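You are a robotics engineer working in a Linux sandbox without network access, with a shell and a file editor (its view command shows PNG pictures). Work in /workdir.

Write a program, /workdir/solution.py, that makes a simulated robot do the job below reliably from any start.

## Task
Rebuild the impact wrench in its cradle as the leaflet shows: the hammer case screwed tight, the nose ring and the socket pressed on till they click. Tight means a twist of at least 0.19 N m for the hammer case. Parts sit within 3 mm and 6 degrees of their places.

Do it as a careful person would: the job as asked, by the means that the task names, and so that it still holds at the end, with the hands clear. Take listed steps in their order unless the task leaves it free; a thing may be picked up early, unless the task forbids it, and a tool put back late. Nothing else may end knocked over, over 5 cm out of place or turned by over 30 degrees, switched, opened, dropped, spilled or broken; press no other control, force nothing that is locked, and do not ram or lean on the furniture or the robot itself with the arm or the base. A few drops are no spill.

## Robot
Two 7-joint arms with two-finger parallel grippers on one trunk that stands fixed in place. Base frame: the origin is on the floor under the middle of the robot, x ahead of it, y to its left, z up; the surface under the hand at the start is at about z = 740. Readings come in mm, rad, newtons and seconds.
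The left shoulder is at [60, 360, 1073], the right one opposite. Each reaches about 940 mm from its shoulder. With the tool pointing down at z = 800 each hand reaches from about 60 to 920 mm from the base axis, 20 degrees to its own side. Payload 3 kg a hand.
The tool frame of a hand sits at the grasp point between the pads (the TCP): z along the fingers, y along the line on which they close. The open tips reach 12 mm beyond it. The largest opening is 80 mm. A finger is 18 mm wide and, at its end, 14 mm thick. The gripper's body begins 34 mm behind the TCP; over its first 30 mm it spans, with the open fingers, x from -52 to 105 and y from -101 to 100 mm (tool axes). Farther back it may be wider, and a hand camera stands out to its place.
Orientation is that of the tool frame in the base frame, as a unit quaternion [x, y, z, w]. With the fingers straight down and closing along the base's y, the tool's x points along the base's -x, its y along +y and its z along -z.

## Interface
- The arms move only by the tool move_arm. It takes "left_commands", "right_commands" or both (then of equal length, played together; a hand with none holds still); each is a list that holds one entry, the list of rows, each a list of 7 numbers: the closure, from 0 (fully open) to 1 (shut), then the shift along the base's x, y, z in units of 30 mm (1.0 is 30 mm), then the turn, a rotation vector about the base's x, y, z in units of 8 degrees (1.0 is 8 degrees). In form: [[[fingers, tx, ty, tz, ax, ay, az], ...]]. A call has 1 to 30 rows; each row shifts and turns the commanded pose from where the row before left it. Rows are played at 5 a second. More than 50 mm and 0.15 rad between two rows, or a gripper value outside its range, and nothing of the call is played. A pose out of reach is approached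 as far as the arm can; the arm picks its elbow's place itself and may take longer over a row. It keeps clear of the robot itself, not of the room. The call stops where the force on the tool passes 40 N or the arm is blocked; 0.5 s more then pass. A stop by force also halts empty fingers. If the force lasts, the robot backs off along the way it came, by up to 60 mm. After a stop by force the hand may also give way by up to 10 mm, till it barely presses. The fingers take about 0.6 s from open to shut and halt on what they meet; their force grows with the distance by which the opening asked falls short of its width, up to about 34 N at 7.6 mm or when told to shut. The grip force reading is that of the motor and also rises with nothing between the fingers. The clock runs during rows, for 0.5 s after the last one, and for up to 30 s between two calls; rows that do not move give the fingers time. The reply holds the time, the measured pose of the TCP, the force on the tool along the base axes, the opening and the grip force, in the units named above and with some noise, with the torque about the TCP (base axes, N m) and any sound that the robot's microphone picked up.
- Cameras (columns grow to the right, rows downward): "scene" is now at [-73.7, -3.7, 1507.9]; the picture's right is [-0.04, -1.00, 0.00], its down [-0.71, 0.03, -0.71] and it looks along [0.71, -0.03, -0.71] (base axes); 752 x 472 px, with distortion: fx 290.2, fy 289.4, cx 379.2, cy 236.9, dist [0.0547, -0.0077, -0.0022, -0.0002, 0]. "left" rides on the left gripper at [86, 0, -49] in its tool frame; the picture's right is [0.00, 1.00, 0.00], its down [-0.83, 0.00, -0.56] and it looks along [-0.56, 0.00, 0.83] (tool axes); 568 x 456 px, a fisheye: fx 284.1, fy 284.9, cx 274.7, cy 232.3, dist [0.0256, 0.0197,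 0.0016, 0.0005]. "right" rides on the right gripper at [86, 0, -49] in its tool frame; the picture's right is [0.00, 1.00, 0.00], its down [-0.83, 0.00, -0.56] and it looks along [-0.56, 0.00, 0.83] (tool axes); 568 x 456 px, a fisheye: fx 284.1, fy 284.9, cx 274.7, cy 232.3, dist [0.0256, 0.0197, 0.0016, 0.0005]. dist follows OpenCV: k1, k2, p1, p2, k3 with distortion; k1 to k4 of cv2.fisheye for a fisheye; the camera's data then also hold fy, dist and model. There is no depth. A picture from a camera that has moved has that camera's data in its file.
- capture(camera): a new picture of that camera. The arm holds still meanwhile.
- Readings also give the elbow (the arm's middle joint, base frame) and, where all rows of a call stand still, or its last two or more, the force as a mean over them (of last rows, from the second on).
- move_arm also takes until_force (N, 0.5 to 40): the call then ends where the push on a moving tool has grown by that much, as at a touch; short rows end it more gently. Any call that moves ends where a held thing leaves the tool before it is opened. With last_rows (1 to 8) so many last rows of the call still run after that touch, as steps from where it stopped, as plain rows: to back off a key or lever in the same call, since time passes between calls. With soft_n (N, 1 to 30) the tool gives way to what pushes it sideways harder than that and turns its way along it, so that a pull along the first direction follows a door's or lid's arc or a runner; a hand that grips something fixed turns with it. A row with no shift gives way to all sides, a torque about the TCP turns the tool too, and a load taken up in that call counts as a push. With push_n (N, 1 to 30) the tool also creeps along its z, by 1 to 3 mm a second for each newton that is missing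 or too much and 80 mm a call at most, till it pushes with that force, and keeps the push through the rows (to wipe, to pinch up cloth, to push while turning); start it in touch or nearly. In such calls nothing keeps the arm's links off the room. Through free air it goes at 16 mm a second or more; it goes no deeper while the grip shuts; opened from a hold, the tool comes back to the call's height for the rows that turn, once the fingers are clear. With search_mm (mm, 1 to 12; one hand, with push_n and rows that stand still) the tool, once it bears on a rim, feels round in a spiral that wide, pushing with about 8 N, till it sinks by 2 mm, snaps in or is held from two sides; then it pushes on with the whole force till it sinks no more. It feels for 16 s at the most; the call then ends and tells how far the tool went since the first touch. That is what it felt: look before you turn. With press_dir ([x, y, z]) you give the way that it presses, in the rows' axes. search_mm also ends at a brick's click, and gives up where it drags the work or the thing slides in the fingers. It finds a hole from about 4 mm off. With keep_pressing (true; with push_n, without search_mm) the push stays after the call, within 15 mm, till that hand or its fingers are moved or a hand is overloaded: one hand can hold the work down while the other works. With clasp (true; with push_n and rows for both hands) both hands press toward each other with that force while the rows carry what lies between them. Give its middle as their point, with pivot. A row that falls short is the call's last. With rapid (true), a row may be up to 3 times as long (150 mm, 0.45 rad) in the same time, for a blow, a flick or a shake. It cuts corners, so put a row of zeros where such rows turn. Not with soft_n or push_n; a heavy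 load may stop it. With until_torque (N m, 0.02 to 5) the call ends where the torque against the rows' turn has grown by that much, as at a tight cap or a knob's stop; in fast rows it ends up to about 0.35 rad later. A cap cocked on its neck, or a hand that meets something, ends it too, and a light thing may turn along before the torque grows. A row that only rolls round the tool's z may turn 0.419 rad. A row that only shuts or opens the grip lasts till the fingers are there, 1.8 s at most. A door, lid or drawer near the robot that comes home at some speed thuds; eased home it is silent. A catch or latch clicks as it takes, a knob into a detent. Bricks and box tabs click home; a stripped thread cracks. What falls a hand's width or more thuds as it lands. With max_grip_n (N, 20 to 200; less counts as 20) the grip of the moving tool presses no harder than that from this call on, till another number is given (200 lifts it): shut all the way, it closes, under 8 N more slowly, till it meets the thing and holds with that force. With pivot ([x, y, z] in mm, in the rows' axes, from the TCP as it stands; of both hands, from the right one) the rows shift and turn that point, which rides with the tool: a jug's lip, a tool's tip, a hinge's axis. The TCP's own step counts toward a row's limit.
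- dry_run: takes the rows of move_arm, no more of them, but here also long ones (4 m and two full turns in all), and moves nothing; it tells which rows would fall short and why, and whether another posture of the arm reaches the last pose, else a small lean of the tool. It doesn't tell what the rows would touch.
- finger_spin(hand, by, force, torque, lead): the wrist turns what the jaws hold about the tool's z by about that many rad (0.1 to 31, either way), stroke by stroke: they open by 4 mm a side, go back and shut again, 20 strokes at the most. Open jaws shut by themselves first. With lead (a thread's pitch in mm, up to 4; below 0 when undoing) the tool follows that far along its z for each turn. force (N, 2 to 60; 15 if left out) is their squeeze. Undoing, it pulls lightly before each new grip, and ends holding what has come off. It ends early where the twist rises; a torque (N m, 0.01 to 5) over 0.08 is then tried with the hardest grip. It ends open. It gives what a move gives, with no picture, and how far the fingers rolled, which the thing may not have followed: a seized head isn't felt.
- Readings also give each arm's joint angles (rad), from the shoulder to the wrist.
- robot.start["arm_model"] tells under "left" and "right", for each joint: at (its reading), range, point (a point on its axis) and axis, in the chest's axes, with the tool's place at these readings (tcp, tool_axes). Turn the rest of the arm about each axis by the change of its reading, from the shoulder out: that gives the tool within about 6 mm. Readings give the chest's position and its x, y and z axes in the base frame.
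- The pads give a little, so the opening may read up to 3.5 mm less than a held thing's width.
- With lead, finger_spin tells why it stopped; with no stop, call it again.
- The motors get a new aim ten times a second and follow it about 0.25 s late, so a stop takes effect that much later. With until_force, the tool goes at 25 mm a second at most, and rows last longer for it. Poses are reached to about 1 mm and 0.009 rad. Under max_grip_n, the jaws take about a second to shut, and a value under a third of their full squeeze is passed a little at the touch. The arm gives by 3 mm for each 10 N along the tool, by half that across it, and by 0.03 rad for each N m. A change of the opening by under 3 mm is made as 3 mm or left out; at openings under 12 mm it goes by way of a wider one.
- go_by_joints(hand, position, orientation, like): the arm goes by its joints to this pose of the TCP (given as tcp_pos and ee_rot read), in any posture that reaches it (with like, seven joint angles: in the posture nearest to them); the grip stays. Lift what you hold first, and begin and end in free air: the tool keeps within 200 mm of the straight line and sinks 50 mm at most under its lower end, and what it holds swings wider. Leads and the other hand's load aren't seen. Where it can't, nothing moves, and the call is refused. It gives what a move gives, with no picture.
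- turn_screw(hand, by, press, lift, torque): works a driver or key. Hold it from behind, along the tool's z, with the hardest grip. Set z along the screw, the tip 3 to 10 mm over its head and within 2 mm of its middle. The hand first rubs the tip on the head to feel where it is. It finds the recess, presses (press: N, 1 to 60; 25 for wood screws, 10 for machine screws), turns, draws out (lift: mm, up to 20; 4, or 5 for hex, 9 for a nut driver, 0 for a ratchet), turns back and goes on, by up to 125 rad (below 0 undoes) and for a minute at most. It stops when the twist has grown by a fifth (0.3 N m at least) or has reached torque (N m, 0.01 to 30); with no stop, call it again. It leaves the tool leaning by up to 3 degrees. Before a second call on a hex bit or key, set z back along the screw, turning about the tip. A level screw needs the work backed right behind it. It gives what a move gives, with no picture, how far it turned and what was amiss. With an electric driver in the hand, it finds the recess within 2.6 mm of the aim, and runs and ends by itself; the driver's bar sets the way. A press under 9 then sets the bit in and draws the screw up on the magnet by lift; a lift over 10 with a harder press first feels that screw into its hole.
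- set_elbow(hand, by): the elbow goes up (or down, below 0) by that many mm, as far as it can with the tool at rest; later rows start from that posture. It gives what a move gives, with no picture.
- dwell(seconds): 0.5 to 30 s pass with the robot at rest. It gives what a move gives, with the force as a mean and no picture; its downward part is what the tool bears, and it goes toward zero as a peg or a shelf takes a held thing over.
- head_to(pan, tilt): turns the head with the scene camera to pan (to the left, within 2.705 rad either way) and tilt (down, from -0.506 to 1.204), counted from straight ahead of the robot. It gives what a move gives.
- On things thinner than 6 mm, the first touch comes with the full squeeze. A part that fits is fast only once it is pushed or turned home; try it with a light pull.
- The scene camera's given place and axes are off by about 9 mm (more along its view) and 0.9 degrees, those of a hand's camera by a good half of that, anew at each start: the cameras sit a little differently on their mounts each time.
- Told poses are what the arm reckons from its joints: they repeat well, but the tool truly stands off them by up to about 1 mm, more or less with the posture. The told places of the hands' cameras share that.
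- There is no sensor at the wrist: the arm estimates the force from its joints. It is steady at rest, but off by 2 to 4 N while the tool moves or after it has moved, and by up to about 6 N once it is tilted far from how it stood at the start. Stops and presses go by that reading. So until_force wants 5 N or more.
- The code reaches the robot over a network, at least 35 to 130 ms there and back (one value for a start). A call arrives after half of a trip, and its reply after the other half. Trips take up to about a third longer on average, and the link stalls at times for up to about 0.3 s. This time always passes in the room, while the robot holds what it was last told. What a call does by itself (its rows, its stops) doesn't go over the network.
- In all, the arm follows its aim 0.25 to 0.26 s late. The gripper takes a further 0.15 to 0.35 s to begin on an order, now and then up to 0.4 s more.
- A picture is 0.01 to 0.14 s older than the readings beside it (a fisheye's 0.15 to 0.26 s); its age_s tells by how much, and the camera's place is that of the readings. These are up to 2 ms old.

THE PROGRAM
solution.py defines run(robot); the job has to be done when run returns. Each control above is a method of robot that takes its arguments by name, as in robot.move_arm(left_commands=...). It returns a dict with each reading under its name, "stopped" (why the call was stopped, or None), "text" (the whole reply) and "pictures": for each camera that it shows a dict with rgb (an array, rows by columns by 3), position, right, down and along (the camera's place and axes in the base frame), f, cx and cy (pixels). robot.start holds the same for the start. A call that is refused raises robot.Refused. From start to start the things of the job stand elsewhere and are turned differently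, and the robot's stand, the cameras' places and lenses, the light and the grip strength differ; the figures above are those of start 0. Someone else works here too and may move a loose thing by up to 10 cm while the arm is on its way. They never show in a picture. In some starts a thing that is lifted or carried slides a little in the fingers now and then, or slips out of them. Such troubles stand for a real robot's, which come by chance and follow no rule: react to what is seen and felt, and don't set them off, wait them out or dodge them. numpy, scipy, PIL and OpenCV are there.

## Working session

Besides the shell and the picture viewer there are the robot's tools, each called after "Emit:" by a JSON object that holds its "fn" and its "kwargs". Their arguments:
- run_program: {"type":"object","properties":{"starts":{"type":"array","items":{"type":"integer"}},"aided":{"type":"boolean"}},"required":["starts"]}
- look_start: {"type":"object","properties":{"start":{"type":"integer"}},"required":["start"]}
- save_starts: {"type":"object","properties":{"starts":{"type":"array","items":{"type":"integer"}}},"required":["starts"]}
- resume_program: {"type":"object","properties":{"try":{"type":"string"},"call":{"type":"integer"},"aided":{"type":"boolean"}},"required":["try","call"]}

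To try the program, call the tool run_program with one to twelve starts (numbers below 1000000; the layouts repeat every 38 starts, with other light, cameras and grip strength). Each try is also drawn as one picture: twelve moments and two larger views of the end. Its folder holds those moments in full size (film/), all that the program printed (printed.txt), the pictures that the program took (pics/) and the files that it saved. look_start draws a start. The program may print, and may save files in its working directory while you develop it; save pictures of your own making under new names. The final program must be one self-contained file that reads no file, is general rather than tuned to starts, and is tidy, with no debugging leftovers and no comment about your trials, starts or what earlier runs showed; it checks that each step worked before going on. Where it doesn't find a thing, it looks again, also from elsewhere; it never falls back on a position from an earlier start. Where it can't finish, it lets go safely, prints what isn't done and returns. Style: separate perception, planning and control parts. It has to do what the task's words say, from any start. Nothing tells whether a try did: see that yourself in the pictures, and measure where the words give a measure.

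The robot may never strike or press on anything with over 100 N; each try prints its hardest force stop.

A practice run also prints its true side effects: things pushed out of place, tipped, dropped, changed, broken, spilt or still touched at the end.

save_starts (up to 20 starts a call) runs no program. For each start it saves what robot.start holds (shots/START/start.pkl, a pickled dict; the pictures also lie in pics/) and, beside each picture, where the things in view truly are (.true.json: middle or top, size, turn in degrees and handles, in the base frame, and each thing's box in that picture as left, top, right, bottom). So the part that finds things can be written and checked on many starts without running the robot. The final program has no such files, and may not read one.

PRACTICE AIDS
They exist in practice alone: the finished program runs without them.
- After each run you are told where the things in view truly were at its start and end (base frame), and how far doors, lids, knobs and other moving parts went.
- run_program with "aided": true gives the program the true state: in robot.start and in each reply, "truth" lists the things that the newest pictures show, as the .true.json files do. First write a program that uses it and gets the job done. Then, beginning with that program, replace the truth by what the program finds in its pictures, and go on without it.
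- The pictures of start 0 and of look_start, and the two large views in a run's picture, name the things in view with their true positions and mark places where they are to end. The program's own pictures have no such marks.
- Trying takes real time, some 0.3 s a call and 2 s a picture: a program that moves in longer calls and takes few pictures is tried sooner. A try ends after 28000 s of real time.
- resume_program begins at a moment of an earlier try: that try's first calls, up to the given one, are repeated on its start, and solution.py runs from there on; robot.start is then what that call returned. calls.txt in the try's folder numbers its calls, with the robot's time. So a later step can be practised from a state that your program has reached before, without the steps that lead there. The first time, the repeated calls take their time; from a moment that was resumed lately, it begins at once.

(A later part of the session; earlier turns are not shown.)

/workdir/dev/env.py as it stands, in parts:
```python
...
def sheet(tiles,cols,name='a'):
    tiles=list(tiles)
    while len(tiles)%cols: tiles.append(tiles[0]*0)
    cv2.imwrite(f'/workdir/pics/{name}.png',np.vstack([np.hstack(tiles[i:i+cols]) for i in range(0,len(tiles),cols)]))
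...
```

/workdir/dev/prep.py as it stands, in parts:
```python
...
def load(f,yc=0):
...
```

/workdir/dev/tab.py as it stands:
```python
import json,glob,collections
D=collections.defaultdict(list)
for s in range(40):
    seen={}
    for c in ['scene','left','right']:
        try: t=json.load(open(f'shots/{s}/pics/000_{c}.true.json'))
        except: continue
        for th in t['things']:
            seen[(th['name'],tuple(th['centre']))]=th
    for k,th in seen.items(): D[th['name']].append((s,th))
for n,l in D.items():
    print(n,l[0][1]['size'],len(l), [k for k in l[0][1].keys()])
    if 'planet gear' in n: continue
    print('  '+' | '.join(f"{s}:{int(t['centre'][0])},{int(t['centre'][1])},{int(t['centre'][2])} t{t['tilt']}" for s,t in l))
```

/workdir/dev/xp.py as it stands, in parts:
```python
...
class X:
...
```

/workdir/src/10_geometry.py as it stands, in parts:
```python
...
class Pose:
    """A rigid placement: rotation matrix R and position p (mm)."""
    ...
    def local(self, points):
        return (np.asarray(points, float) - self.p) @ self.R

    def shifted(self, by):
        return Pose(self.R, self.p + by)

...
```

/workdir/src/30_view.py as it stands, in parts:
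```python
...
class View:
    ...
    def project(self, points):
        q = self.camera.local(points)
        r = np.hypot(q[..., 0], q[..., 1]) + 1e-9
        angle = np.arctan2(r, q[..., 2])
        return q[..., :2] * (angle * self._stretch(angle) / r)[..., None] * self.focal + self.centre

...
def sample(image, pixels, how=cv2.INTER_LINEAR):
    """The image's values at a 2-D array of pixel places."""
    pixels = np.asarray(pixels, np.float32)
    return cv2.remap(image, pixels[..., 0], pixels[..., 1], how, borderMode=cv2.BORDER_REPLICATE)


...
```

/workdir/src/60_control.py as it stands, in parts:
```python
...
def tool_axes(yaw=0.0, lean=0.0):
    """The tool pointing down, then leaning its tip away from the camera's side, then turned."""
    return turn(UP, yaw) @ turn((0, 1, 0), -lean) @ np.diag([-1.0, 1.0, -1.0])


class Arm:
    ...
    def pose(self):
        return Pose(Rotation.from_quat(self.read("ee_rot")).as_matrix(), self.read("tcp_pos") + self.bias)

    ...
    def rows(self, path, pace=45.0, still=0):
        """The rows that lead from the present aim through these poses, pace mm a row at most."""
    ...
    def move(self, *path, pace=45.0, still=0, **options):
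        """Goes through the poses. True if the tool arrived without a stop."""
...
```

```bash
cd /workdir && cat dev/env.py dev/xp.py dev/build.py dev/prep.py dev/shp.py; cat solution.py | tail -120
```

```text
import sys; sys.path.insert(0,'/workdir/dev')
import build,pickle,json,time,glob,os
S=build.load(); globals().update({k:v for k,v in S.__dict__.items() if not k.startswith('__')})
np.set_printoptions(precision=2,suppress=True,linewidth=170)
def mkview(d,mount=None): return View(d['pic'],d[d['cam']+'_gripper_width'],mount or NOMINAL_MOUNT)
def tile(v,c,s,pts=None,n=280,gamma=.65,color=(0,255,0),up=None):
    c=np.array(c,float); z=unit(c-v.eye); x=unit(np.cross(z,UP if up is None else up)); y=np.cross(z,x)
    a=np.linspace(-s,s,n); uv=v.project(c+a[None,:,None]*x+a[:,None,None]*y)
    im=(255*(sample(v.rgb,uv,cv2.INTER_CUBIC)[...,::-1]/255.)**gamma).astype(np.uint8).copy()
    if pts is not None and len(pts):
        d=pts-v.eye; d=d*(np.linalg.norm(c-v.eye)/(d@z))[:,None]; q=(np.c_[d@x,d@y]/s+1)/2*(n-1)
        for p in q: cv2.circle(im,(int(p[0]*8),int(p[1]*8)),6,color,-1,cv2.LINE_AA,3)
    return im
def sheet(tiles,cols,name='a'):
    tiles=list(tiles)
    while len(tiles)%cols: tiles.append(tiles[0]*0)
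    cv2.imwrite(f'/workdir/pics/{name}.png',np.vstack([np.hstack(tiles[i:i+cols]) for i in range(0,len(tiles),cols)]))
def truth(s):
    seen={}
    for c in ['scene','left','right']:
        for t in json.load(open(f'/workdir/shots/{s%38}/pics/000_{c}.true.json'))['things']: seen[(t['name'],tuple(t['centre']))]=t
    return list(seen.values())
# helpers for experiments
from env import *
NAMES={'stator':'copper wound stator','rotor':'magnet rotor','plate':'bearing plate','carrier':'planet carrier','planet':'brass planet gear','ring gear':'ring gear','cam shaft':'cam shaft','seat':'brass spring seat','spring':'blue spring','hammer':'impact hammer','anvil':'winged anvil','washer':'white thrust washer','nose ring':'rubber nose ring','case':'hammer case'}
LOG=[]
def camat(c,yaw=0,lean=0):
    R=tool_axes(yaw,lean); return Pose(R,np.array(c,float)-R@NOMINAL_MOUNT.p)
class X:
    def __init__(s,robot):
        s.robot=robot; s.rd=dict(robot.start); s.L=Arm(robot,'left',s.rd); s.R=Arm(robot,'right',s.rd); s.arms=(s.L,s.R)
    def look(s,a,tag):
        v=a.look(); v.tag=tag; v.hand=a.side; LOG.append(v); return v
    def survey(s,yc):
        V={a:[] for a in s.arms}
        for yaw,lean,x,y,w in [(0,0,520,170,10),(0,0,520,370,80),(-90,0,620,470,45),(-90,0,770,430,80),(0,15,690,370,10),(0,15,690,180,80),(50,0,700,170,45),(70,0,580,170,80)]:
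            for a in s.arms: a.closure=1-w/80
            move_both(s.arms,[camat((x,yc+y*k,970),yaw*k,lean) for k in(1,-1)],still=5)
            for a in s.arms: V[a].append(s.look(a,'survey'))
        move_both(s.arms,[Pose(tool_axes(),(600,yc+330*k,950)) for k in(1,-1)])
        for a,box in zip(s.arms,((470,950,yc-50,yc+550),(470,950,yc-550,yc+50))):
            a.mount,a.table=calibrate(V[a],box,740); a.V=V[a]
    def dump(s,n='state.pkl'):
        for v in LOG: v.__dict__.pop('smooth',None)
        pickle.dump(dict(log=LOG,arms=[dict(mount=a.mount,bias=a.bias,table=a.table,closure=a.closure) for a in s.arms],extra=getattr(s,'extra',None)),open(n,'wb'))
    def restore(s,f):
        d=pickle.load(open(f,'rb'))
        for a,k in zip(s.arms,d['arms']): a.__dict__.update(k); a.aim=a.pose
        s.extra=d['extra']
    def hop(s,a,goal,z=930,**k):
        return a.move(Pose(a.aim.R,[*a.aim.p[:2],max(z,a.aim.p[2])]),Pose(goal.R,[*goal.p[:2],max(z,goal.p[2])]),goal,**k)
    def measure(s,a,shape,pose,tag,yaws=(0,),z=None,looks=(-60,0),**k):
        c=pose(shape.skin.mean(0)); top=pose(shape.skin)[:,2].max(); V=[]; sg=1 if a.side=='left' else -1
        for yaw in looks:
            R=tool_axes(yaw*sg); s.hop(a,Pose(R,[*(c+R@[-20,0,0])[:2],max(top+25,z or 800)]),z=900,still=4); V.append(s.look(a,tag))
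        return max((fit_pose(V,shape,Pose(pose.R@turn(UP,y),pose.p),**k) for y in yaws),key=lambda f:f.score)
def pp(p): return f'{p.p} tilt {p.tilt:.1f}@{heading(p.axis):.0f} yaw {p.yaw:.1f}'
import glob,sys
def text(extra=()):
    return '\n\n'.join(open(f).read() for f in sorted(glob.glob('/workdir/src/*.py'))+list(extra))
def load():
    import types
    m=types.ModuleType('sol'); sys.modules['sol']=m
    for f in sorted(glob.glob('/workdir/src/*.py')): exec(compile(open(f).read(),f,'exec'),m.__dict__)
    return m
if __name__=='__main__':
    open('/workdir/solution.py','w').write(text(sys.argv[1:]))
from env import *
def load(f,yc=0):
    c=f+'.cal'
    L=pickle.load(open(f,'rb'))
    if os.path.exists(c): C=pickle.load(open(c,'rb'))
    else:
        C={}
        for h,box in(('left',(470,950,yc-50,yc+550)),('right',(470,950,yc-550,yc+50))):
            I=[i for i,d in enumerate(L) if d['cam']==h and d['tag']=='survey']
            V=[mkview(L[i]) for i in I]
            m,z=calibrate(V,box,740); C[h]=(m.R,m.p,z,{i:(v.tool.R,v.tool.p) for i,v in zip(I,V)})
        pickle.dump(C,open(c,'wb'))
    for i,d in enumerate(L):
        R,p,z,T=C[d['cam']]; m=Pose(R,p); v=mkview(d,m); v.tag=d['tag']; v.hand=d['cam']; v.table=z
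        if i in T: v.tool=Pose(*T[i]); v.remount(m)
        d['v']=v
    return [d['v'] for d in L]
from prep import *
def rimfit(views,shape,pose,screens=(),reach=2.5):
    out=[]
    for kind,arr in(('rim',shape.rims),('wall',shape.walls)):
        for r in arr:
            s=Shape(tubes=shape.tubes,boxes=shape.boxes,box_edges=False,**{kind+'s':[r]})
            A=[];G=[];C=[]
            for v in views:
                P,px,n=visible_edges(v,s,pose,1.,screens)
                if not len(P): continue
                g,c=v.edge_offsets(px,n,reach); J=pixel_rates(v,P,px,n)
                q=pose.local(P)-[r[-2],r[-1],0]; q[:,2]=0; rad=unit(q)@pose.R.T
                A.append(np.c_[np.sum(J*rad,1),J@pose.axis]);G.append(g);C.append(c)
            if not A: out.append(f'{kind}{r[:2]}:-'); continue
            A=np.vstack(A);G=np.concatenate(G);C=np.concatenate(C); x=np.zeros(2)
            for w in(1.5,1,.7,.7):
                W=C/(1+((G-A@x)/w)**2)**2; x=np.linalg.solve((A.T*W)@A+np.eye(2)*.3,(A.T*W)@G)
            sc=np.mean(C*np.exp(-((G-A@x)/.9)**2))
            out.append(f'{kind[0]}({r[0]:g},{r[1]:g}{"*" if r[-1] or r[-2] else ""})>({r[0]+x[0]:.2f},{r[1]+x[1]:.2f}) q{sc:.2f}')
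    print('   ','  '.join(out))
def search(V,shape,pose,yaws=(0,),**k):
    return max((fit_pose(V,shape,Pose(pose.R@turn(UP,y),pose.p),**k) for y in yaws),key=lambda f:f.score)
def show(V,shape,pose,n=280,screens=()):
    c=pose(shape.skin.mean(0)); s=np.linalg.norm(pose(shape.skin)-c,axis=1).max()*1.05+1
    return [tile(v,c,s,visible_edges(v,shape,pose,1.5,screens)[0],n=n) for v in V]
import sys; sys.path.insert(0,'/workdir/dev')
from xp import *
def run(robot):
    x=X(robot); L,R=x.arms
    x.survey(-100)
    f=x.measure(L,HOUSING,Pose(None,(665,-100,813)),'housing',z=890,looks=(-45,0),twist=(.1,.1,.1),reaches=(8,6,4,3,2,1.5)); H=f.pose; print('housing',pp(H),f.score)
    # view of the left hand from the right camera
    L.move(Pose(tool_axes(),(620,-100,930)))
    R.move(camat((620,-400,990),90,50),still=4); x.look(R,'hand')
    L.move(Pose(tool_axes(-90),(620,-100,930)),still=4); x.look(R,'hand')
    L.move(Pose(tool_axes(),(620,100,950)))
    R.move(camat((655,-365,880),90,35),still=4)
    T={t['name']:t for t in truth(12)}
    for n,grip,zrel,entry in(('stator',6,821,846),('rotor',12,830,866),('plate',6,821,841)):
        t=T[NAMES[n]]; sh=SHAPES[n]; hgt=t['size'][2]
        L.open_to(80)
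        f=x.measure(L,sh,Pose(None,np.array(t['centre'])-[0,0,hgt/2+.8]),n,twist=(.5,.5,.1)); P=f.pose; print(n,pp(P),f.score)
        g=Pose(tool_axes(),P((0,0,hgt-grip+12)))
        L.move(Pose(g.R,g.p+[0,0,25]),g,pace=15,still=2); held=L.pose.inv()@P
        L.open_to(0,still=7); print(' width',L.opening,L.read('grip_force'),L.force)
        hov=Pose(g.R,H.p+[0,0,entry-813+25+12-grip]-g.R@held.p*[1,1,0])
        x.hop(L,hov,still=4,z=960); v=x.look(L,n+' hover'); w=x.look(R,n+' side')
        E=v.tool@held
        f1=fit_pose([v],sh,E,shift=(.3,1,.3),twist=(1,.5,.1)); print(' own',f1.pose.p-E.p,pp(f1.pose),f1.score)
        fh=fit_pose([w],HOUSING,H,shift=(1,1,1),twist=(.01,.01,.01)); fo=fit_pose([v],HOUSING,H,shift=(1,1,1),twist=(.01,.01,.01),screens=[(sh,E)]); print(' housing side/own',fh.pose.p-H.p,fh.score,fo.pose.p-H.p,fo.score)
        w.tool=w.tool.shifted(H.p-fh.pose.p); w.remount(R.mount)
        f2=fit_pose([v,w],sh,E,shift=(2,2,2),twist=(3,3,.1),screens=[(fingers(L.opening),v.tool)]); print(' both',f2.pose.p-E.p,pp(f2.pose),f2.score)
        held=v.tool.inv()@f2.pose
        at=lambda ztop: Pose(g.R,np.array([H.p[0],H.p[1],ztop-hgt])-g.R@held.p)
        L.move(at(entry+3),pace=15,still=2); print(' err',L.pose.p-L.aim.p,L.force)
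        ok=L.move(at(zrel),pace=3,until_force=7,still=2); print(' in',ok,L.pose.p-at(zrel).p,L.force,x.rd['stopped']); x.look(R,n+' in')
        L.open_to(L.opening+8,still=6); print(' ',[l for l in x.rd['text'].split('\n') if 'sound' in l or 'heard' in l])
        L.move(Pose(g.R,H.p+[-20,0,70]),pace=20,still=4); x.look(L,n+' done')
    x.extra=H; x.dump()
```

```bash
cd /workdir && cat > dev/t11.py <<'E'
from xp import *
d=pickle.load(open('/workdir/runs/010_start12/state.pkl','rb'))
V=[v for v in d['log'] if v.tag=='hand']
ims=[]
for v in V:
    ims.append(cv2.resize(v.rgb[...,::-1],None,fx=1.4,fy=1.4,interpolation=cv2.INTER_CUBIC))
sheet(ims,2)
print([v.tag for v in d['log']])
E
python3 dev/t11.py; cat runs/010_start12/printed.txt; ls runs/010_start12 runs/010_start12/film
```

```text
['survey', 'survey', 'survey', 'survey', 'survey', 'survey', 'survey', 'survey', 'survey', 'survey', 'survey', 'survey', 'survey', 'survey', 'survey', 'survey', 'housing', 'housing', 'hand', 'hand', 'stator', 'stator', 'stator hover', 'stator side', 'stator in', 'stator done', 'rotor', 'rotor', 'rotor hover', 'rotor side', 'rotor in', 'rotor done', 'plate', 'plate', 'plate hover', 'plate side', 'plate in', 'plate done']
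housing [665.02 -99.67 813.27] tilt 0.0@27 yaw -0.0 0.45865214434468093
stator [796.85 326.86 738.72] tilt 0.0@-11 yaw 0.0 0.041367642147445004
 width 0.0 30.4 [-0.1  0.6  1.5]
 own [0.09 0.04 0.08] [665.23 -99.33 839.07] tilt 0.1@17 yaw -0.0 0.07823925853007858
 housing side/own [0.55 0.75 1.3 ] 0.6014836941275074 [ 0.02 -0.03  0.3 ] 0.6188373080049111
 both [ 1.52 -0.42 -1.96] [666.66 -99.78 837.03] tilt 0.3@99 yaw -0.0 0.1510808230625893
 err [0.23 1.43 1.39] [1.  0.  1.2]
 in True [0.63 1.03 1.49] [ 0.4 -0.6  0.1] None
  []
rotor [589.04 224.14 747.52] tilt 0.1@154 yaw 0.0 0.5811972309987053
 width 7.6 39.1 [ 1.  -1.3  3.5]
 own [-0.47  1.37 -0.29] [664.53 -96.73 826.94] tilt 0.4@61 yaw -0.0 0.6250551580716526
 housing side/own [0.51 0.46 1.34] 0.6330473147399024 [ 0.17 -0.07  0.28] 0.5832872736745355
 both [-0.31  1.4  -0.92] [664.69 -96.69 826.3 ] tilt 0.8@20 yaw -0.0 0.5979186017339038
 err [0.17 1.42 1.3 ] [ 0.2  0.7 -0.7]
 in True [0.47 1.02 1.7 ] [ 0.6 -0.7  1.2] None
  []
plate [701.05  60.36 747.7 ] tilt 0.7@-41 yaw -0.0 0.5387847298967995
 width 46.9 38.9 [ 0.3 -0.5 -0.1]
 own [0.39 1.04 0.34] [664.6  -97.65 854.45] tilt 0.7@-43 yaw -0.2 0.5929614078629527
 housing side/own [0.43 0.7  1.43] 0.5995782232820047 [0.24 0.09 0.06] 0.6162321380560213
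 both [0.43 1.08 0.35] [664.65 -97.6  854.46] tilt 0.7@-58 yaw -0.2 0.5742805765847536
 err [-1.02  0.89  1.26] [1.4 0.  0.5]
 in True [-0.22  0.89  2.56] [ 1.5 -1.6  1.2] None
  []
runs/010_start12:
calls.txt
film
film.png
pics
printed.txt
solution.py
state.pkl

runs/010_start12/film:
00_0s.png
01_12s.png
02_18s.png
03_32s.png
04_49s.png
05_62s.png
06_69s.png
07_84s.png
08_96s.png
09_111s.png
10_118s.png
11_132s.png
```

View /workdir/pics/a.png

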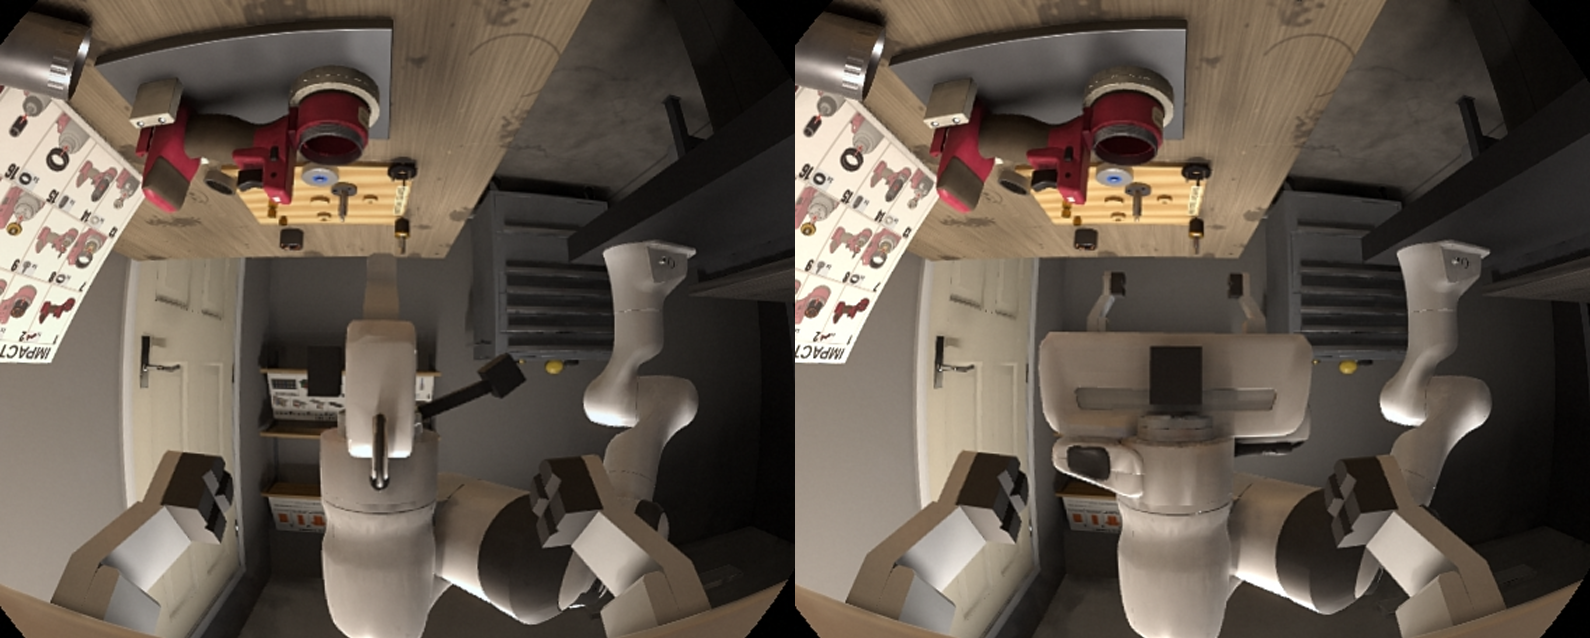

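View /workdir/start0/pics/000_scene.png

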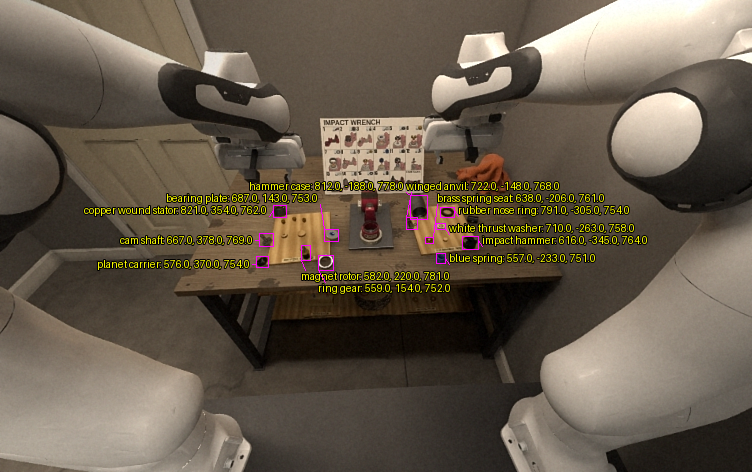

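```bash
cd /workdir && cat > dev/t11.py <<'E'
from xp import *
d=pickle.load(open('/workdir/runs/010_start12/state.pkl','rb'))
V=[v for v in d['log'] if v.tag=='hand']
ims=[]
for v,yaw,near in zip(V,(0,-90),(0,0)):
    T=Pose(tool_axes(yaw),(620,-100,930))
    a=np.arange(-140,140,.4); z=np.arange(-200,30,.4)
    A,Z=np.meshgrid(a,z)
    P=np.dstack([A,0*A,Z]) if yaw==0 else np.dstack([0*A,A,Z])
    im=sample(v.rgb,v.project(T(P)),cv2.INTER_CUBIC)[...,::-1].copy()
    im=(255*(im/255.)**.7).astype(np.uint8)
    for k in range(-140,141,20):
        c=int((k+140)/.4); cv2.line(im,(c,0),(c,im.shape[0]),(0,200,0),1); cv2.putText(im,str(k),(c+1,12),0,.35,(0,255,255))
    for k in range(-200,30,20):
        r=int((k+200)/.4); cv2.line(im,(0,r),(im.shape[1],r),(0,200,0),1); cv2.putText(im,str(k),(1,r-2),0,.35,(0,255,255))
    print(T.local(v.eye))
    ims.append(im)
sheet(ims,2)
E
python3 dev/t11.py
```

```text
[  -0.57 -295.7   -58.27]
[-295.6     0.57  -58.17]
```

View /workdir/pics/a.png

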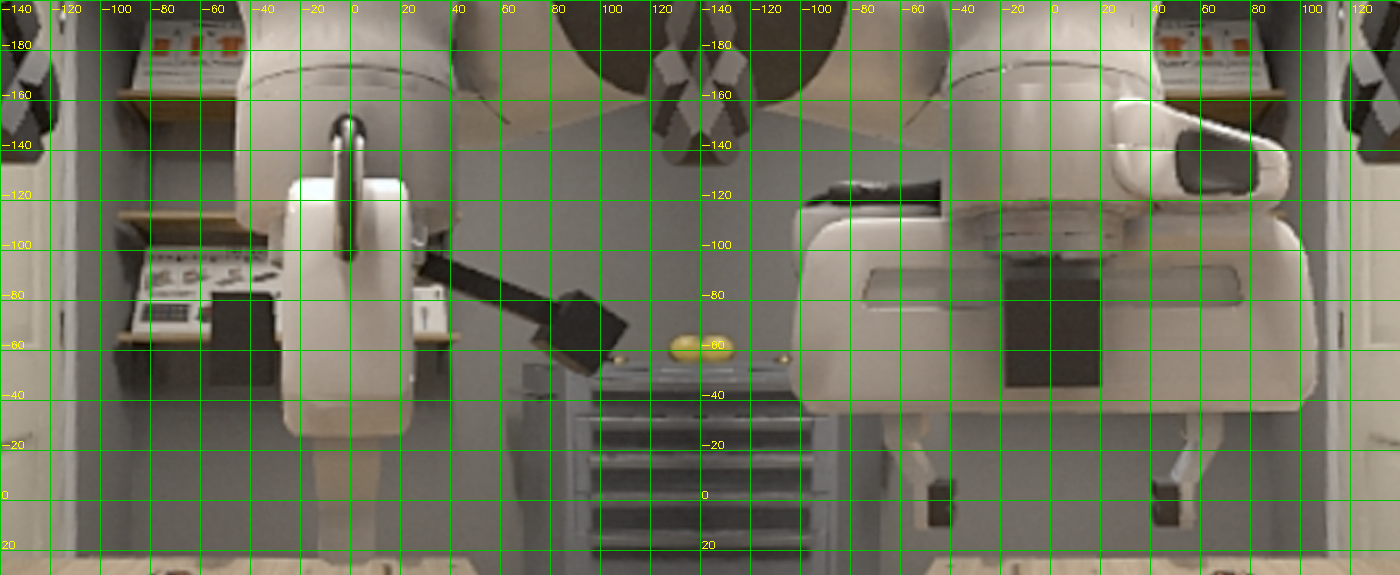

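```bash
cd /workdir && cat > solution.py <<'E'
import sys; sys.path.insert(0,'/workdir/dev')
from xp import *
def run(robot):
    x=X(robot); L,R=x.arms
    g=Pose(tool_axes(),(665,-100,900))
    L.move(Pose(tool_axes(),(665,100,950)),g,still=3)
    for ax,st,n in((2,-.5,24),(0,.2,14),(0,-.2,14),(1,.2,14),(1,-.2,14)):
        out=[]
        for k in range(n):
            d=np.zeros(3); d[ax]=st; g=g.shifted(d); L.move(g,still=2)
            out.append(np.r_[L.pose.p-g.p,np.degrees(Rotation.from_matrix(L.pose.R@g.R.T).as_rotvec()),L.force])
            if ax==2 and k<8: print(x.rd['left_joint angles'])
        print(ax,st); print(np.array(out).T.round(1))
    print(x.rd['text']); print(x.rd.keys())
    print(robot.dry_run(left_commands=[L.rows([Pose(tool_axes(30,20),(950,100,780))])]))
    print(robot.dry_run(left_commands=[[[0,3,10,-3,0,0,5]]]))
    print(robot.dry_run(left_commands=[[[0,0,10,-3,0,0,0],[0,0,0,0,0,0,20]]]))
E
python3 dev/tab.py | head -40; python3 - <<'E'
import pickle
d=pickle.load(open('/workdir/shots/12/start.pkl','rb')); print(d['arm_model']['left'])
E
```

```text
copper wound stator [46.0, 46.0, 32.0] 40 ['name', 'centre', 'size', 'yaw', 'tilt', 'foot_top_z', 'box']
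  0:821,354,762 t21 | 1:614,355,765 t1 | 2:572,325,762 t21 | 3:615,281,762 t18 | 4:589,349,765 t1 | 5:793,158,764 t26 | 6:588,326,765 t0 | 7:575,361,762 t19 | 8:553,320,760 t13 | 9:593,254,765 t0 | 10:669,358,765 t1 | 11:846,338,760 t13 | 12:797,327,756 t0 | 13:831,272,761 t16 | 14:588,173,765 t1 | 15:567,376,760 t13 | 16:556,182,761 t14 | 17:687,227,765 t0 | 18:660,132,765 t0 | 19:627,299,765 t0 | 20:566,269,762 t21 | 21:755,144,765 t1 | 22:582,208,765 t1 | 23:838,196,762 t18 | 24:836,377,761 t15 | 25:556,293,756 t0 | 26:572,161,761 t17 | 27:584,288,765 t1 | 28:734,246,765 t0 | 29:595,314,765 t0 | 30:560,231,761 t16 | 31:675,149,762 t19 | 32:604,288,765 t0 | 33:631,354,765 t0 | 34:775,140,765 t0 | 35:795,153,762 t20 | 36:836,257,761 t15 | 37:647,188,765 t0 | 38:821,354,762 t21 | 39:614,355,765 t1
magnet rotor [25.0, 25.0, 64.0] 40 ['name', 'centre', 'size', 'yaw', 'tilt', 'foot_top_z', 'box']
  0:582,220,781 t0 | 1:672,159,781 t0 | 2:874,234,752 t90 | 3:617,133,781 t0 | 4:841,195,772 t0 | 5:614,306,781 t0 | 6:761,202,781 t0 | 7:626,112,752 t90 | 8:745,425,753 t90 | 9:602,171,781 t0 | 10:593,277,781 t0 | 11:646,169,781 t0 | 12:590,224,781 t0 | 13:838,141,772 t0 | 14:644,409,752 t90 | 15:608,179,781 t0 | 16:838,216,772 t0 | 17:589,313,781 t0 | 18:761,320,752 t90 | 19:652,186,781 t0 | 20:765,184,781 t0 | 21:762,265,762 t90 | 22:875,220,752 t90 | 23:748,305,781 t0 | 24:766,170,781 t0 | 25:620,337,772 t0 | 26:881,292,753 t90 | 27:528,396,752 t90 | 28:556,351,772 t0 | 29:558,150,772 t0 | 30:749,234,762 t90 | 31:669,224,781 t0 | 32:540,235,752 t90 | 33:870,264,752 t90 | 34:617,130,762 t90 | 35:768,354,761 t90 | 36:863,139,753 t90 | 37:569,45,772 t0 | 38:582,220,781 t0 | 39:672,159,781 t0
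bearing plate [49.0, 49.0, 12.0] 40 ['name', 'centre', 'size', 'yaw', 'tilt', 'foot_top_z', 'box']
  0:687,143,753 t19 | 1:782,142,753 t19 | 2:680,237,755 t0 | 3:705,98,755 t0 | 4:713,223,755 t0 | 5:718,151,752 t17 | 6:580,143,751 t14 | 7:606,217,755 t0 | 8:627,148,752 t15 | 9:748,94,755 t0 | 10:699,167,755 t0 | 11:601,338,755 t0 | 12:701,60,755 t0 | 13:624,66,755 t1 | 14:766,163,755 t1 | 15:571,283,751 t15 | 16:625,90,751 t12 | 17:728,141,752 t17 | 18:658,56,755 t24 | 19:704,138,754 t21 | 20:840,180,751 t14 | 21:845,300,752 t15 | 22:644,78,755 t0 | 23:670,146,751 t15 | 24:566,254,752 t17 | 25:635,138,755 t0 | 26:656,381,752 t16 | 27:627,206,755 t0 | 28:601,215,755 t1 | 29:676,229,755 t0 | 30:601,113,755 t0 | 31:564,278,746 t0 | 32:645,213,755 t0 | 33:709,142,751 t13 | 34:840,337,746 t0 | 35:664,308,755 t0 | 36:721,248,755 t1 | 37:565,154,752 t16 | 38:687,143,753 t19 | 39:782,142,753 t19
planet carrier [38.0, 38.0, 19.0] 40 ['name', 'centre', 'size', 'yaw', 'tilt', 'foot_top_z', 'box']
  0:576,370,754 t15 | 1:838,285,755 t18 | 2:692,286,763 t17 | 3:703,50,754 t18 | 4:711,147,754 t18 | 5:633,384,754 t15 | 6:632,221,758 t0 | 7:674,205,758 t0 | 8:820,365,758 t1 | 9:680,286,754 t16 | 10:624,186,758 t0 | 11:565,178,755 t20 | 12:598,60,758 t0 | 13:695,256,758 t0 | 14:560,325,754 t16 | 15:666,300,758 t0 | 16:692,340,749 t0 | 17:723,370,756 t23 | 18:562,45,754 t18 | 19:580,154,758 t0 | 20:618,194,758 t0 | 21:704,366,754 t16 | 22:825,282,755 t22 | 23:630,201,758 t0 | 24:618,154,757 t27 | 25:600,99,756 t24 | 26:568,371,755 t21 | 27:763,241,758 t0 | 28:705,347,762 t14 | 29:561,224,756 t24 | 30:592,339,754 t15 | 31:683,296,758 t0 | 32:832,309,756 t25 | 33:605,168,758 t0 | 34:695,262,766 t0 | 35:704,388,754 t15 | 36:587,50,755 t21 | 37:724,56,757 t29 | 38:576,370,754 t15 | 39:838,285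,755 t18
brass planet gear [14.0, 14.0, 9.0] 120 ['name', 'centre', 'size', 'yaw', 'tilt', 'foot_top_z', 'box']
ring gear [49.0, 49.0, 14.0] 40 ['name', 'centre', 'size', 'yaw', 'tilt', 'foot_top_z', 'box']
  0:559,154,752 t13 | 1:612,193,756 t0 | 2:793,148,752 t15 | 3:770,113,756 t0 | 4:600,198,756 t0 | 5:580,197,754 t18 | 6:827,221,752 t14 | 7:841,255,752 t15 | 8:699,209,756 t0 | 9:835,100,753 t16 | 10:832,360,752 t14 | 11:762,150,753 t16 | 12:841,74,753 t17 | 13:728,43,752 t13 | 14:843,191,752 t13 | 15:723,162,756 t1 | 16:706,276,756 t0 | 17:621,174,756 t0 | 18:831,111,753 t16 | 19:778,186,756 t0 | 20:572,386,751 t12 | 21:667,197,756 t0 | 22:838,88,753 t16 | 23:556,346,752 t13 | 24:698,156,754 t21 | 25:666,233,756 t0 | 26:840,361,752 t13 | 27:837,261,752 t14 | 28:842,297,752 t13 | 29:772,194,756 t0 | 30:787,114,756 t0 | 31:843,381,752 t13 | 32:677,391,751 t12 | 33:821,182,756 t1 | 34:832,223,752 t15 | 35:776,387,752 t14 | 36:576,206,756 t1 | 37:828,92,755 t21 | 38:559,154,752 t13 | 39:612,194,756 t0
cam shaft [37.0, 37.0, 50.0] 40 ['name', 'centre', 'size', 'yaw', 'tilt', 'foot_top_z', 'box']
  0:667,378,769 t18 | 1:726,357,774 t1 | 2:580,210,774 t2 | 3:729,267,774 t0 | 4:676,287,774 t0 | 5:851,315,769 t16 | 6:822,378,769 t16 | 7:786,165,774 t0 | 8:647,327,774 t0 | 9:646,80,774 t0 | 10:554,355,769 t16 | 11:709,391,769 t16 | 12:676,113,774 t0 | 13:706,116,774 t0 | 14:738,197,774 t0 | 15:694,388,765 t0 | 16:640,157,774 t0 | 17:687,162,774 t0 | 18:663,291,769 t15 | 19:695,278,778 t16 | 20:696,382,771 t29 | 21:565,359,765 t0 | 22:718,199,778 t14 | 23:750,206,774 t0 | 24:840,301,770 t21 | 25:667,106,774 t1 | 26:842,187,770 t19 | 27:831,380,770 t22 | 28:623,260,774 t0 | 29:645,388,765 t0 | 30:660,142,774 t0 | 31:585,152,765 t0 | 32:579,147,771 t27 | 33:720,297,774 t0 | 34:651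,326,769 t15 | 35:694,240,774 t0 | 36:716,122,778 t13 | 37:563,112,771 t30 | 38:668,378,769 t18 | 39:725,358,774 t1
brass spring seat [32.0, 32.0, 8.0] 40 ['name', 'centre', 'size', 'yaw', 'tilt', 'foot_top_z', 'box']
  0:638,-206,761 t0 | 1:624,-197,761 t0 | 2:618,-203,761 t0 | 3:642,-300,761 t0 | 4:655,-179,761 t0 | 5:625,-195,761 t0 | 6:630,-200,761 t0 | 7:630,-200,761 t0 | 8:630,-200,761 t0 | 9:630,-300,761 t0 | 10:630,-200,761 t0 | 11:658,-189,761 t0 | 12:630,-300,761 t0 | 13:630,-300,761 t0 | 14:630,-200,761 t0 | 15:621,-190,761 t0 | 16:630,-250,761 t0 | 17:630,-200,761 t0 | 18:630,-300,761 t0 | 19:630,-200,761 t0 | 20:629,-186,761 t0 | 21:630,-200,761 t0 | 22:630,-300,761 t0 | 23:630,-200,761 t0 | 24:630,-200,761 t0 | 25:630,-250,761 t0 | 26:630,-200,761 t0 | 27:681,-132,761 t0 | 28:630,-150,761 t0 | 29:630,-200,761 t0 | 30:630,-250,761 t0 | 31:636,-188,761 t0 | 32:630,-200,761 t0 | 33:630,-200,761 t0 | 34:636,-252,761 t0 | 35:630,-200,761 t0 | 36:630,-300,761 t0 | 37:630,-300,761 t0 | 38:638,-207,761 t0 | 39:624,-196,761 t0
blue spring [28.0, 28.0, 22.0] 40 ['name', 'centre', 'size', 'yaw', 'tilt', 'foot_top_z', 'box']
  0:557,-233,751 t0 | 1:577,-169,760 t1 | 2:844,-245,751 t0 | 3:844,-420,756 t26 | 4:573,-159,754 t90 | 5:543,-212,754 t90 | 6:565,-142,751 t0 | 7:760,-148,755 t25 | 8:555,-198,751 t0 | 9:768,-348,760 t0 | 10:671,-147,755 t23 | 11:834,-384,756 t25 | 12:729,-314,760 t0 | 13:844,-304,751 t0 | 14:579,-182,760 t1 | 15:775,-243,760 t0 | 16:566,-241,756 t30 | 17:741,-144,755 t20 | 18:835,-369,756 t30 | 19:593,-137,751 t0 | 20:753,-170,760 t0 | 21:578,-190,760 t2 | 22:840,-360,751 t0 | 23:555,-181,751 t0 | 24:699,-169,760 t1 | 25:625,-191,751 t0 | 26:741,-143,751 t0 | 27:616,-97,755 t21 | 28:687,-99,755 t25 | 29:799,-145,755 t21 | 30:744,-192,751 t0 | 31:832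,-381,751 t0 | 32:651,-141,751 t0 | 33:592,-253,760 t0 | 34:593,-333,760 t1 | 35:561,-281,755 t22 | 36:684,-307,760 t0 | 37:695,-316,760 t0 | 38:557,-233,751 t0 | 39:577,-169,760 t1
impact hammer [47.0, 47.0, 29.0] 40 ['name', 'centre', 'size', 'yaw', 'tilt', 'foot_top_z', 'box']
  0:616,-345,764 t0 | 1:598,-356,764 t0 | 2:617,-312,764 t0 | 3:580,-485,760 t13 | 4:632,-309,764 t0 | 5:544,-406,755 t0 | 6:559,-324,760 t15 | 7:527,-333,755 t0 | 8:617,-429,755 t0 | 9:578,-439,764 t0 | 10:636,-343,764 t0 | 11:585,-362,760 t15 | 12:525,-435,755 t0 | 13:567,-440,762 t20 | 14:580,-421,755 t0 | 15:596,-371,761 t17 | 16:599,-391,764 t0 | 17:553,-349,759 t12 | 18:553,-520,755 t0 | 19:604,-378,762 t20 | 20:641,-453,755 t0 | 21:544,-351,755 t0 | 22:608,-440,764 t0 | 23:639,-350,764 t0 | 24:650,-433,755 t0 | 25:615,-386,764 t0 | 26:597,-341,764 t0 | 27:598,-290,760 t16 | 28:576,-330,760 t14 | 29:618,-319,764 t0 | 30:660,-496,755 t0 | 31:593,-344,764 t0 | 32:563,-320,761 t17 | 33:599,-346,764 t0 | 34:584,-432,760 t14 | 35:608,-433,755 t0 | 36:604,-440,764 t0 | 37:568,-484,759 t13 | 38:616,-345,764 t0 | 39:598,-356,764 t0
winged anvil [21.0, 42.0, 43.0] 40 ['name', 'centre', 'size', 'yaw', 'tilt', 'foot_top_z', 'box']
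  0:722,-148,768 t21 | 1:532,-273,749 t94 | 2:676,-125,749 t94 | 3:556,-362,761 t0 | 4:722,-178,770 t0 | 5:653,-128,749 t94 | 6:663,-138,766 t14 | 7:693,-150,768 t22 | 8:844,-349,761 t0 | 9:694,-260,771 t1 | 10:727,-201,770 t0 | 11:610,-147,770 t0 | 12:556,-243,761 t0 | 13:560,-353,767 t17 | 14:843,-174,761 t0 | 15:716,-120,749 t94 | 16:541,-320,749 t94 | 17:748,-230,770 t0 | 18:579,-316,770 t0 | 19:764,-237,770 t0 | 20:844,-321,761 t0 | 21:735,-192,770 t0 | 22:647,-240,761 t0 | 23:847,-180,766 t14 | 24:586,-126,749 t94 | 25:704,-225,770 t0 | 26:697,-200,770 t0 | 27:590,-147,749 t94 | 28:697,-150,770 t0 | 29:546,-191,749 t94 | 30:842,-421,761 t0 | 31:703,-191,770 t0 | 32:762,-219,770 t0 | 33:789,-199,770 t0 | 34:688,-173,749 t94 | 35:556,-142,761 t0 | 36:596,-241,761 t0 | 37:693,-239,766 t18 | 38:722,-148,768 t21 | 39:532,-273,749 t94
white thrust washer [30.0, 30.0, 3.0] 40 ['name', 'centre', 'size', 'yaw', 'tilt', 'foot_top_z', 'box']
  0:710,-263,758 t0 | 1:689,-261,758 t0 | 2:689,-261,758 t0 | 3:707,-364,758 t0 | 4:723,-240,758 t0 | 5:693,-256,758 t0 | 6:697,-262,758 t0 | 7:697,-262,758 t0 | 8:697,-262,758 t0 | 9:697,-362,758 t0 | 10:697,-262,758 t0 | 11:715,-260,758 t0 | 12:697,-362,758 t0 | 13:697,-362,758 t0 | 14:697,-262,758 t0 | 15:687,-253,758 t0 | 16:697,-312,758 t0 | 17:697,-262,758 t0 | 18:697,-362,758 t0 | 19:697,-262,758 t0 | 20:695,-249,758 t0 | 21:697,-262,758 t0 | 22:697,-362,758 t0 | 23:697,-262,758 t0 | 24:697,-262,758 t0 | 25:697,-312,758 t0 | 26:697,-262,758 t0 | 27:736,-205,758 t0 | 28:697,-212,758 t0 | 29:697,-262,758 t0 | 30:697,-312,758 t0 | 31:700,-253,758 t0 | 32:697,-262,758 t0 | 33:697,-262,758 t0 | 34:706,-310,758 t0 | 35:697,-262,758 t0 | 36:697,-362,758 t0 | 37:697,-362,758 t0 | 38:710,-263,758 t0 | 39:689,-261,758 t0
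hammer case [60.0, 60.0, 94.0] 40 ['name', 'centre', 'size', 'yaw', 'tilt', 'foot_top_z', 'box']
  0:812,-188,778 t91 | 1:795,-179,778 t91 | 2:773,-125,769 t91 | 3:771,-248,776 t82 | 4:825,-172,778 t91 | 5:786,-170,778 t91 | 6:833,-220,777 t80 | 7:893,-118,769 t91 | 8:788,-251,778 t91 | 9:749,-235,774 t102 | 10:814,-186,778 t91 | 11:827,-180,778 t91 | 12:893,-232,769 t91 | 13:759,-292,778 t91 | 14:768,-202,778 t91 | 15:837,-177,774 t104 | 16:785,-221,778 t91 | 17:913,-209,769 t91 | 18:794,-277,778 t91 | 19:788,-109,769 t91 | 20:837,-220,776 t82 | 21:911,-201,769 t91 | 22:799,-290,778 t91 | 23:755,-173,778 t91 | 24:886,-148,769 t91 | 25:861,-188,769 t91 | 26:895,-158,769 t91 | 27:822,-141,778 t91 | 28:806,-128,778 t91 | 29:775,-215,796 t0 | 30:877,-173,769 t91 | 31:779,-168,778 t91 | 32:839,-205,776 t82 | 33:705,-105,769 t91 | 34:792,-226,778 t91 | 35:795,-193,778 t91 | 36:830,-214,769 t91 | 37:807,-273,778 t91 | 38:812,-188,778 t91 | 39:795,-179,778 t91
rubber nose ring [50.0, 50.0, 11.0] 40 ['name', 'centre', 'size', 'yaw', 'tilt', 'foot_top_z', 'box']
  0:791,-305,754 t0 | 1:765,-312,754 t0 | 2:769,-305,754 t0 | 3:783,-414,754 t0 | 4:802,-286,754 t0 | 5:772,-302,754 t0 | 6:775,-310,754 t0 | 7:775,-310,754 t0 | 8:569,-288,753 t19 | 9:775,-410,754 t0 | 10:775,-310,754 t0 | 11:555,-294,745 t0 | 12:775,-410,754 t0 | 13:799,-402,754 t0 | 14:806,-315,754 t0 | 15:590,-291,754 t0 | 16:757,-337,754 t0 | 17:775,-310,754 t0 | 18:550,-390,745 t0 | 19:775,-310,754 t0 | 20:772,-298,754 t0 | 21:775,-310,754 t0 | 22:775,-410,754 t0 | 23:775,-310,754 t0 | 24:772,-287,754 t0 | 25:775,-360,754 t0 | 26:794,-290,754 t0 | 27:806,-254,754 t0 | 28:807,-248,754 t0 | 29:775,-310,754 t0 | 30:775,-360,754 t0 | 31:785,-296,754 t0 | 32:793,-310,754 t0 | 33:775,-290,754 t0 | 34:787,-353,754 t0 | 35:761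,-292,754 t0 | 36:775,-410,754 t0 | 37:562,-386,751 t15 | 38:791,-305,754 t0 | 39:765,-312,754 t0
{'at': [0.37664, -0.16406, 0.09617, 2.20854, 0.01868, 1.09711, 0.46548], 'range': [[-2.86234, 2.86234], [-1.72788, 1.72788], [-2.86234, 2.86234], [0.10472, 3.03687], [-2.86234, 2.86234], [-0.57596, 3.12414], [-3.64774, 2.07694]], 'point': [[60.0, 360.0, 0.0], [60.0, 360.0, 0.0], [12.0, 379.0, 311.8], [84.5, 341.8, 325.2], [423.1, 170.9, 223.2], [423.1, 170.9, 223.2], [501.7, 131.6, 116.1]], 'axis': [[0.0, 0.0, -1.0], [0.3679, 0.9299, 0.0], [0.1518, -0.0601, -0.9866], [0.4542, 0.8907, 0.0157], [-0.7957, 0.3977, 0.4568], [0.4467, 0.8947, -0.001], [0.001, 0.0006, 1.0]], 'slides': [False, False, False, False, False, False, False], 'tcp': [501.6, 131.5, 16.1], 'tool_axes': [[-1.0, -0.0025, 0.001], [-0.0025, 1.0, -0.0006], [-0.001, -0.0006, -1.0]]}
```

Emit:
{"fn": "run_program", "kwargs": {"starts": [12]}}

```text
start 12: the program ran to its end; ended at 95 s after 84 calls; force stops 0; side effects: none; picture: runs/011_start12/film.png
truly, at the start (base frame, mm): copper wound stator middle [797.0, 327.0, 756.0], turned 111.0 degrees; magnet rotor middle [590.0, 224.0, 781.0], turned -112.0 degrees; bearing plate middle [701.0, 60.0, 755.0], turned -137.0 degrees; planet carrier middle [598.0, 60.0, 758.0], turned 133.0 degrees; brass planet gear middle [788.0, 223.0, 758.0], turned -92.0 degrees; brass planet gear middle [796.0, 183.0, 758.0], turned -92.0 degrees; brass planet gear middle [785.0, 145.0, 758.0], turned -92.0 degrees; ring gear middle [841.0, 74.0, 753.0], turned -117.0 degrees; cam shaft middle [676.0, 113.0, 774.0], turned 16.0 degrees; brass spring seat middle [630.0, -300.0, 761.0], turned -90.0 degrees; blue spring middle [729.0, -314.0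, 760.0], turned -84.0 degrees; impact hammer middle [525.0, -435.0, 755.0], turned -172.0 degrees; winged anvil middle [556.0, -243.0, 761.0], turned 83.0 degrees; white thrust washer middle [697.0, -362.0, 758.0], turned -90.0 degrees; hammer case middle [893.0, -232.0, 769.0], turned 57.0 degrees; rubber nose ring middle [775.0, -410.0, 754.0], turned -90.0 degrees
truly, at the end (base frame, mm): copper wound stator middle [797.0, 327.0, 756.0], turned 111.0 degrees; magnet rotor middle [590.0, 224.0, 781.0], turned -112.0 degrees; bearing plate middle [701.0, 60.0, 755.0], turned -137.0 degrees; planet carrier middle [598.0, 60.0, 758.0], turned 133.0 degrees; brass planet gear middle [788.0, 223.0, 758.0], turned -92.0 degrees; brass planet gear middle [796.0, 183.0, 758.0], turned -92.0 degrees; brass planet gear middle [785.0, 145.0, 758.0], turned -92.0 degrees; ring gear middle [841.0, 74.0, 753.0], turned -117.0 degrees; cam shaft middle [676.0, 113.0, 774.0], turned 16.0 degrees; brass spring seat middle [630.0, -300.0, 761.0], turned -90.0 degrees; blue spring middle [729.0, -314.0, 760.0], turned -84.0 degrees; impact hammer middle [525.0, -435.0, 755.0], turned -172.0 degrees; winged anvil middle [556.0, -243.0, 761.0], turned 83.0 degrees; white thrust washer middle [697.0, -362.0, 758.0], turned -90.0 degrees; hammer case middle [893.0, -232.0, 769.0], turned 57.0 degrees; rubber nose ring middle [775.0, -410.0, 754.0], turned -90.0 degrees
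 0.1  0.1  0.1  0.1  0.1  0.1  0.1  0.1  0.1  0.1  0.1]
 [ 0.9  1.1  1.   1.   1.1  1.4  1.3  1.3  0.5  0.6  0.6  0.7  0.5  0.7]
 [-1.1 -0.8 -1.1 -0.9 -0.9 -1.  -1.1 -0.9 -0.8 -0.8 -0.7 -0.8 -0.2 -0.1]
 [-1.6 -1.5 -1.6 -1.4 -1.4 -0.6 -0.6 -0.6  0.7  0.5  0.7  0.8  0.3  0.3]]
clock: 94.7
left_tcp_pos: [664.9, -100.7, 888.1]
left_ee_rot: [-0.001, 1.0, 0.0, 0.0]
left_contact_force: [0.7, -0.1, 0.3]
left_mean force: [0.63, -0.18, 0.46]
left_moment: [0.15, 0.01, 0.02]
left_gripper_width: 80.0
left_grip_force: 0.1
left_joint angles: [0.586, 0.887, 0.098, 1.194, -0.087, 1.066, 0.693]
left_elbow: [303.0, 189.1, 1209.0]
right_tcp_pos: [450.5, -309.7, 1043.7]
right_ee_rot: [0.0, 1.0, 0.0, 0.0]
right_contact_force: [0.5, -0.1, 0.3]
right_mean force: [0.44, -0.14, 0.21]
right_moment: [0.19, -0.04, -0.03]
right_gripper_width: 80.0
right_grip_force: 0.1
right_joint angles: [0.044, -0.442, 0.082, 2.595, 0.042, 0.986, 0.094]
right_elbow: [-1.3, -356.0, 1394.0]
left joints allow a turn about the tool's z of: [4.538, -1.571]
chest position: [-0.0, -0.1, 1072.9]
chest axes: [[1.0, 0.0, 0.0], [0.0, 1.0, 0.0], [0.0, 0.0, 1.0]]
head pan, tilt: [-0.066, 0.796]
dict_keys(['stopped', 'text', 'clock', 'left_tcp_pos', 'left_ee_rot', 'left_contact_force', 'left_moment', 'left_gripper_width', 'left_grip_force', 'left_joint angles', 'left_elbow', 'right_tcp_pos', 'right_ee_rot', 'right_contact_force', 'right_moment', 'right_gripper_width', 'right_grip_force', 'right_joint angles', 'right_elbow', 'chest position', 'chest axes', 'head pan, tilt', 'pictures', 'arm_model', 'left_mean force', 'right_mean force', "left joints allow a turn about the tool's z of"])
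{'stopped': None, 'text': 'left hand would fall short: row 5, 6, 7, 8, 9 (row 5: the arm is stretched; short by 20.0 mm and 0.035 rad; no clear posture reaches the last pose from here)', 'left hand would fall short': 'row 5, 6, 7, 8, 9 (row 5: the arm is stretched; short by 20.0 mm and 0.035 rad; no clear posture reaches the last pose from here)', 'pictures': {}}
{'stopped': None, 'text': 'every row is in reach', 'every row is in reach': '', 'pictures': {}}
{'stopped': None, 'text': 'left hand would fall short: row 2 (row 2: joint 7 at its end (1 is at the shoulder); short by 1.0 mm and 0.262 rad; another posture of the arm reaches the last pose)', 'left hand would fall short': 'row 2 (row 2: joint 7 at its end (1 is at the shoulder); short by 1.0 mm and 0.262 rad; another posture of the arm reaches the last pose)', 'pictures': {}}
```

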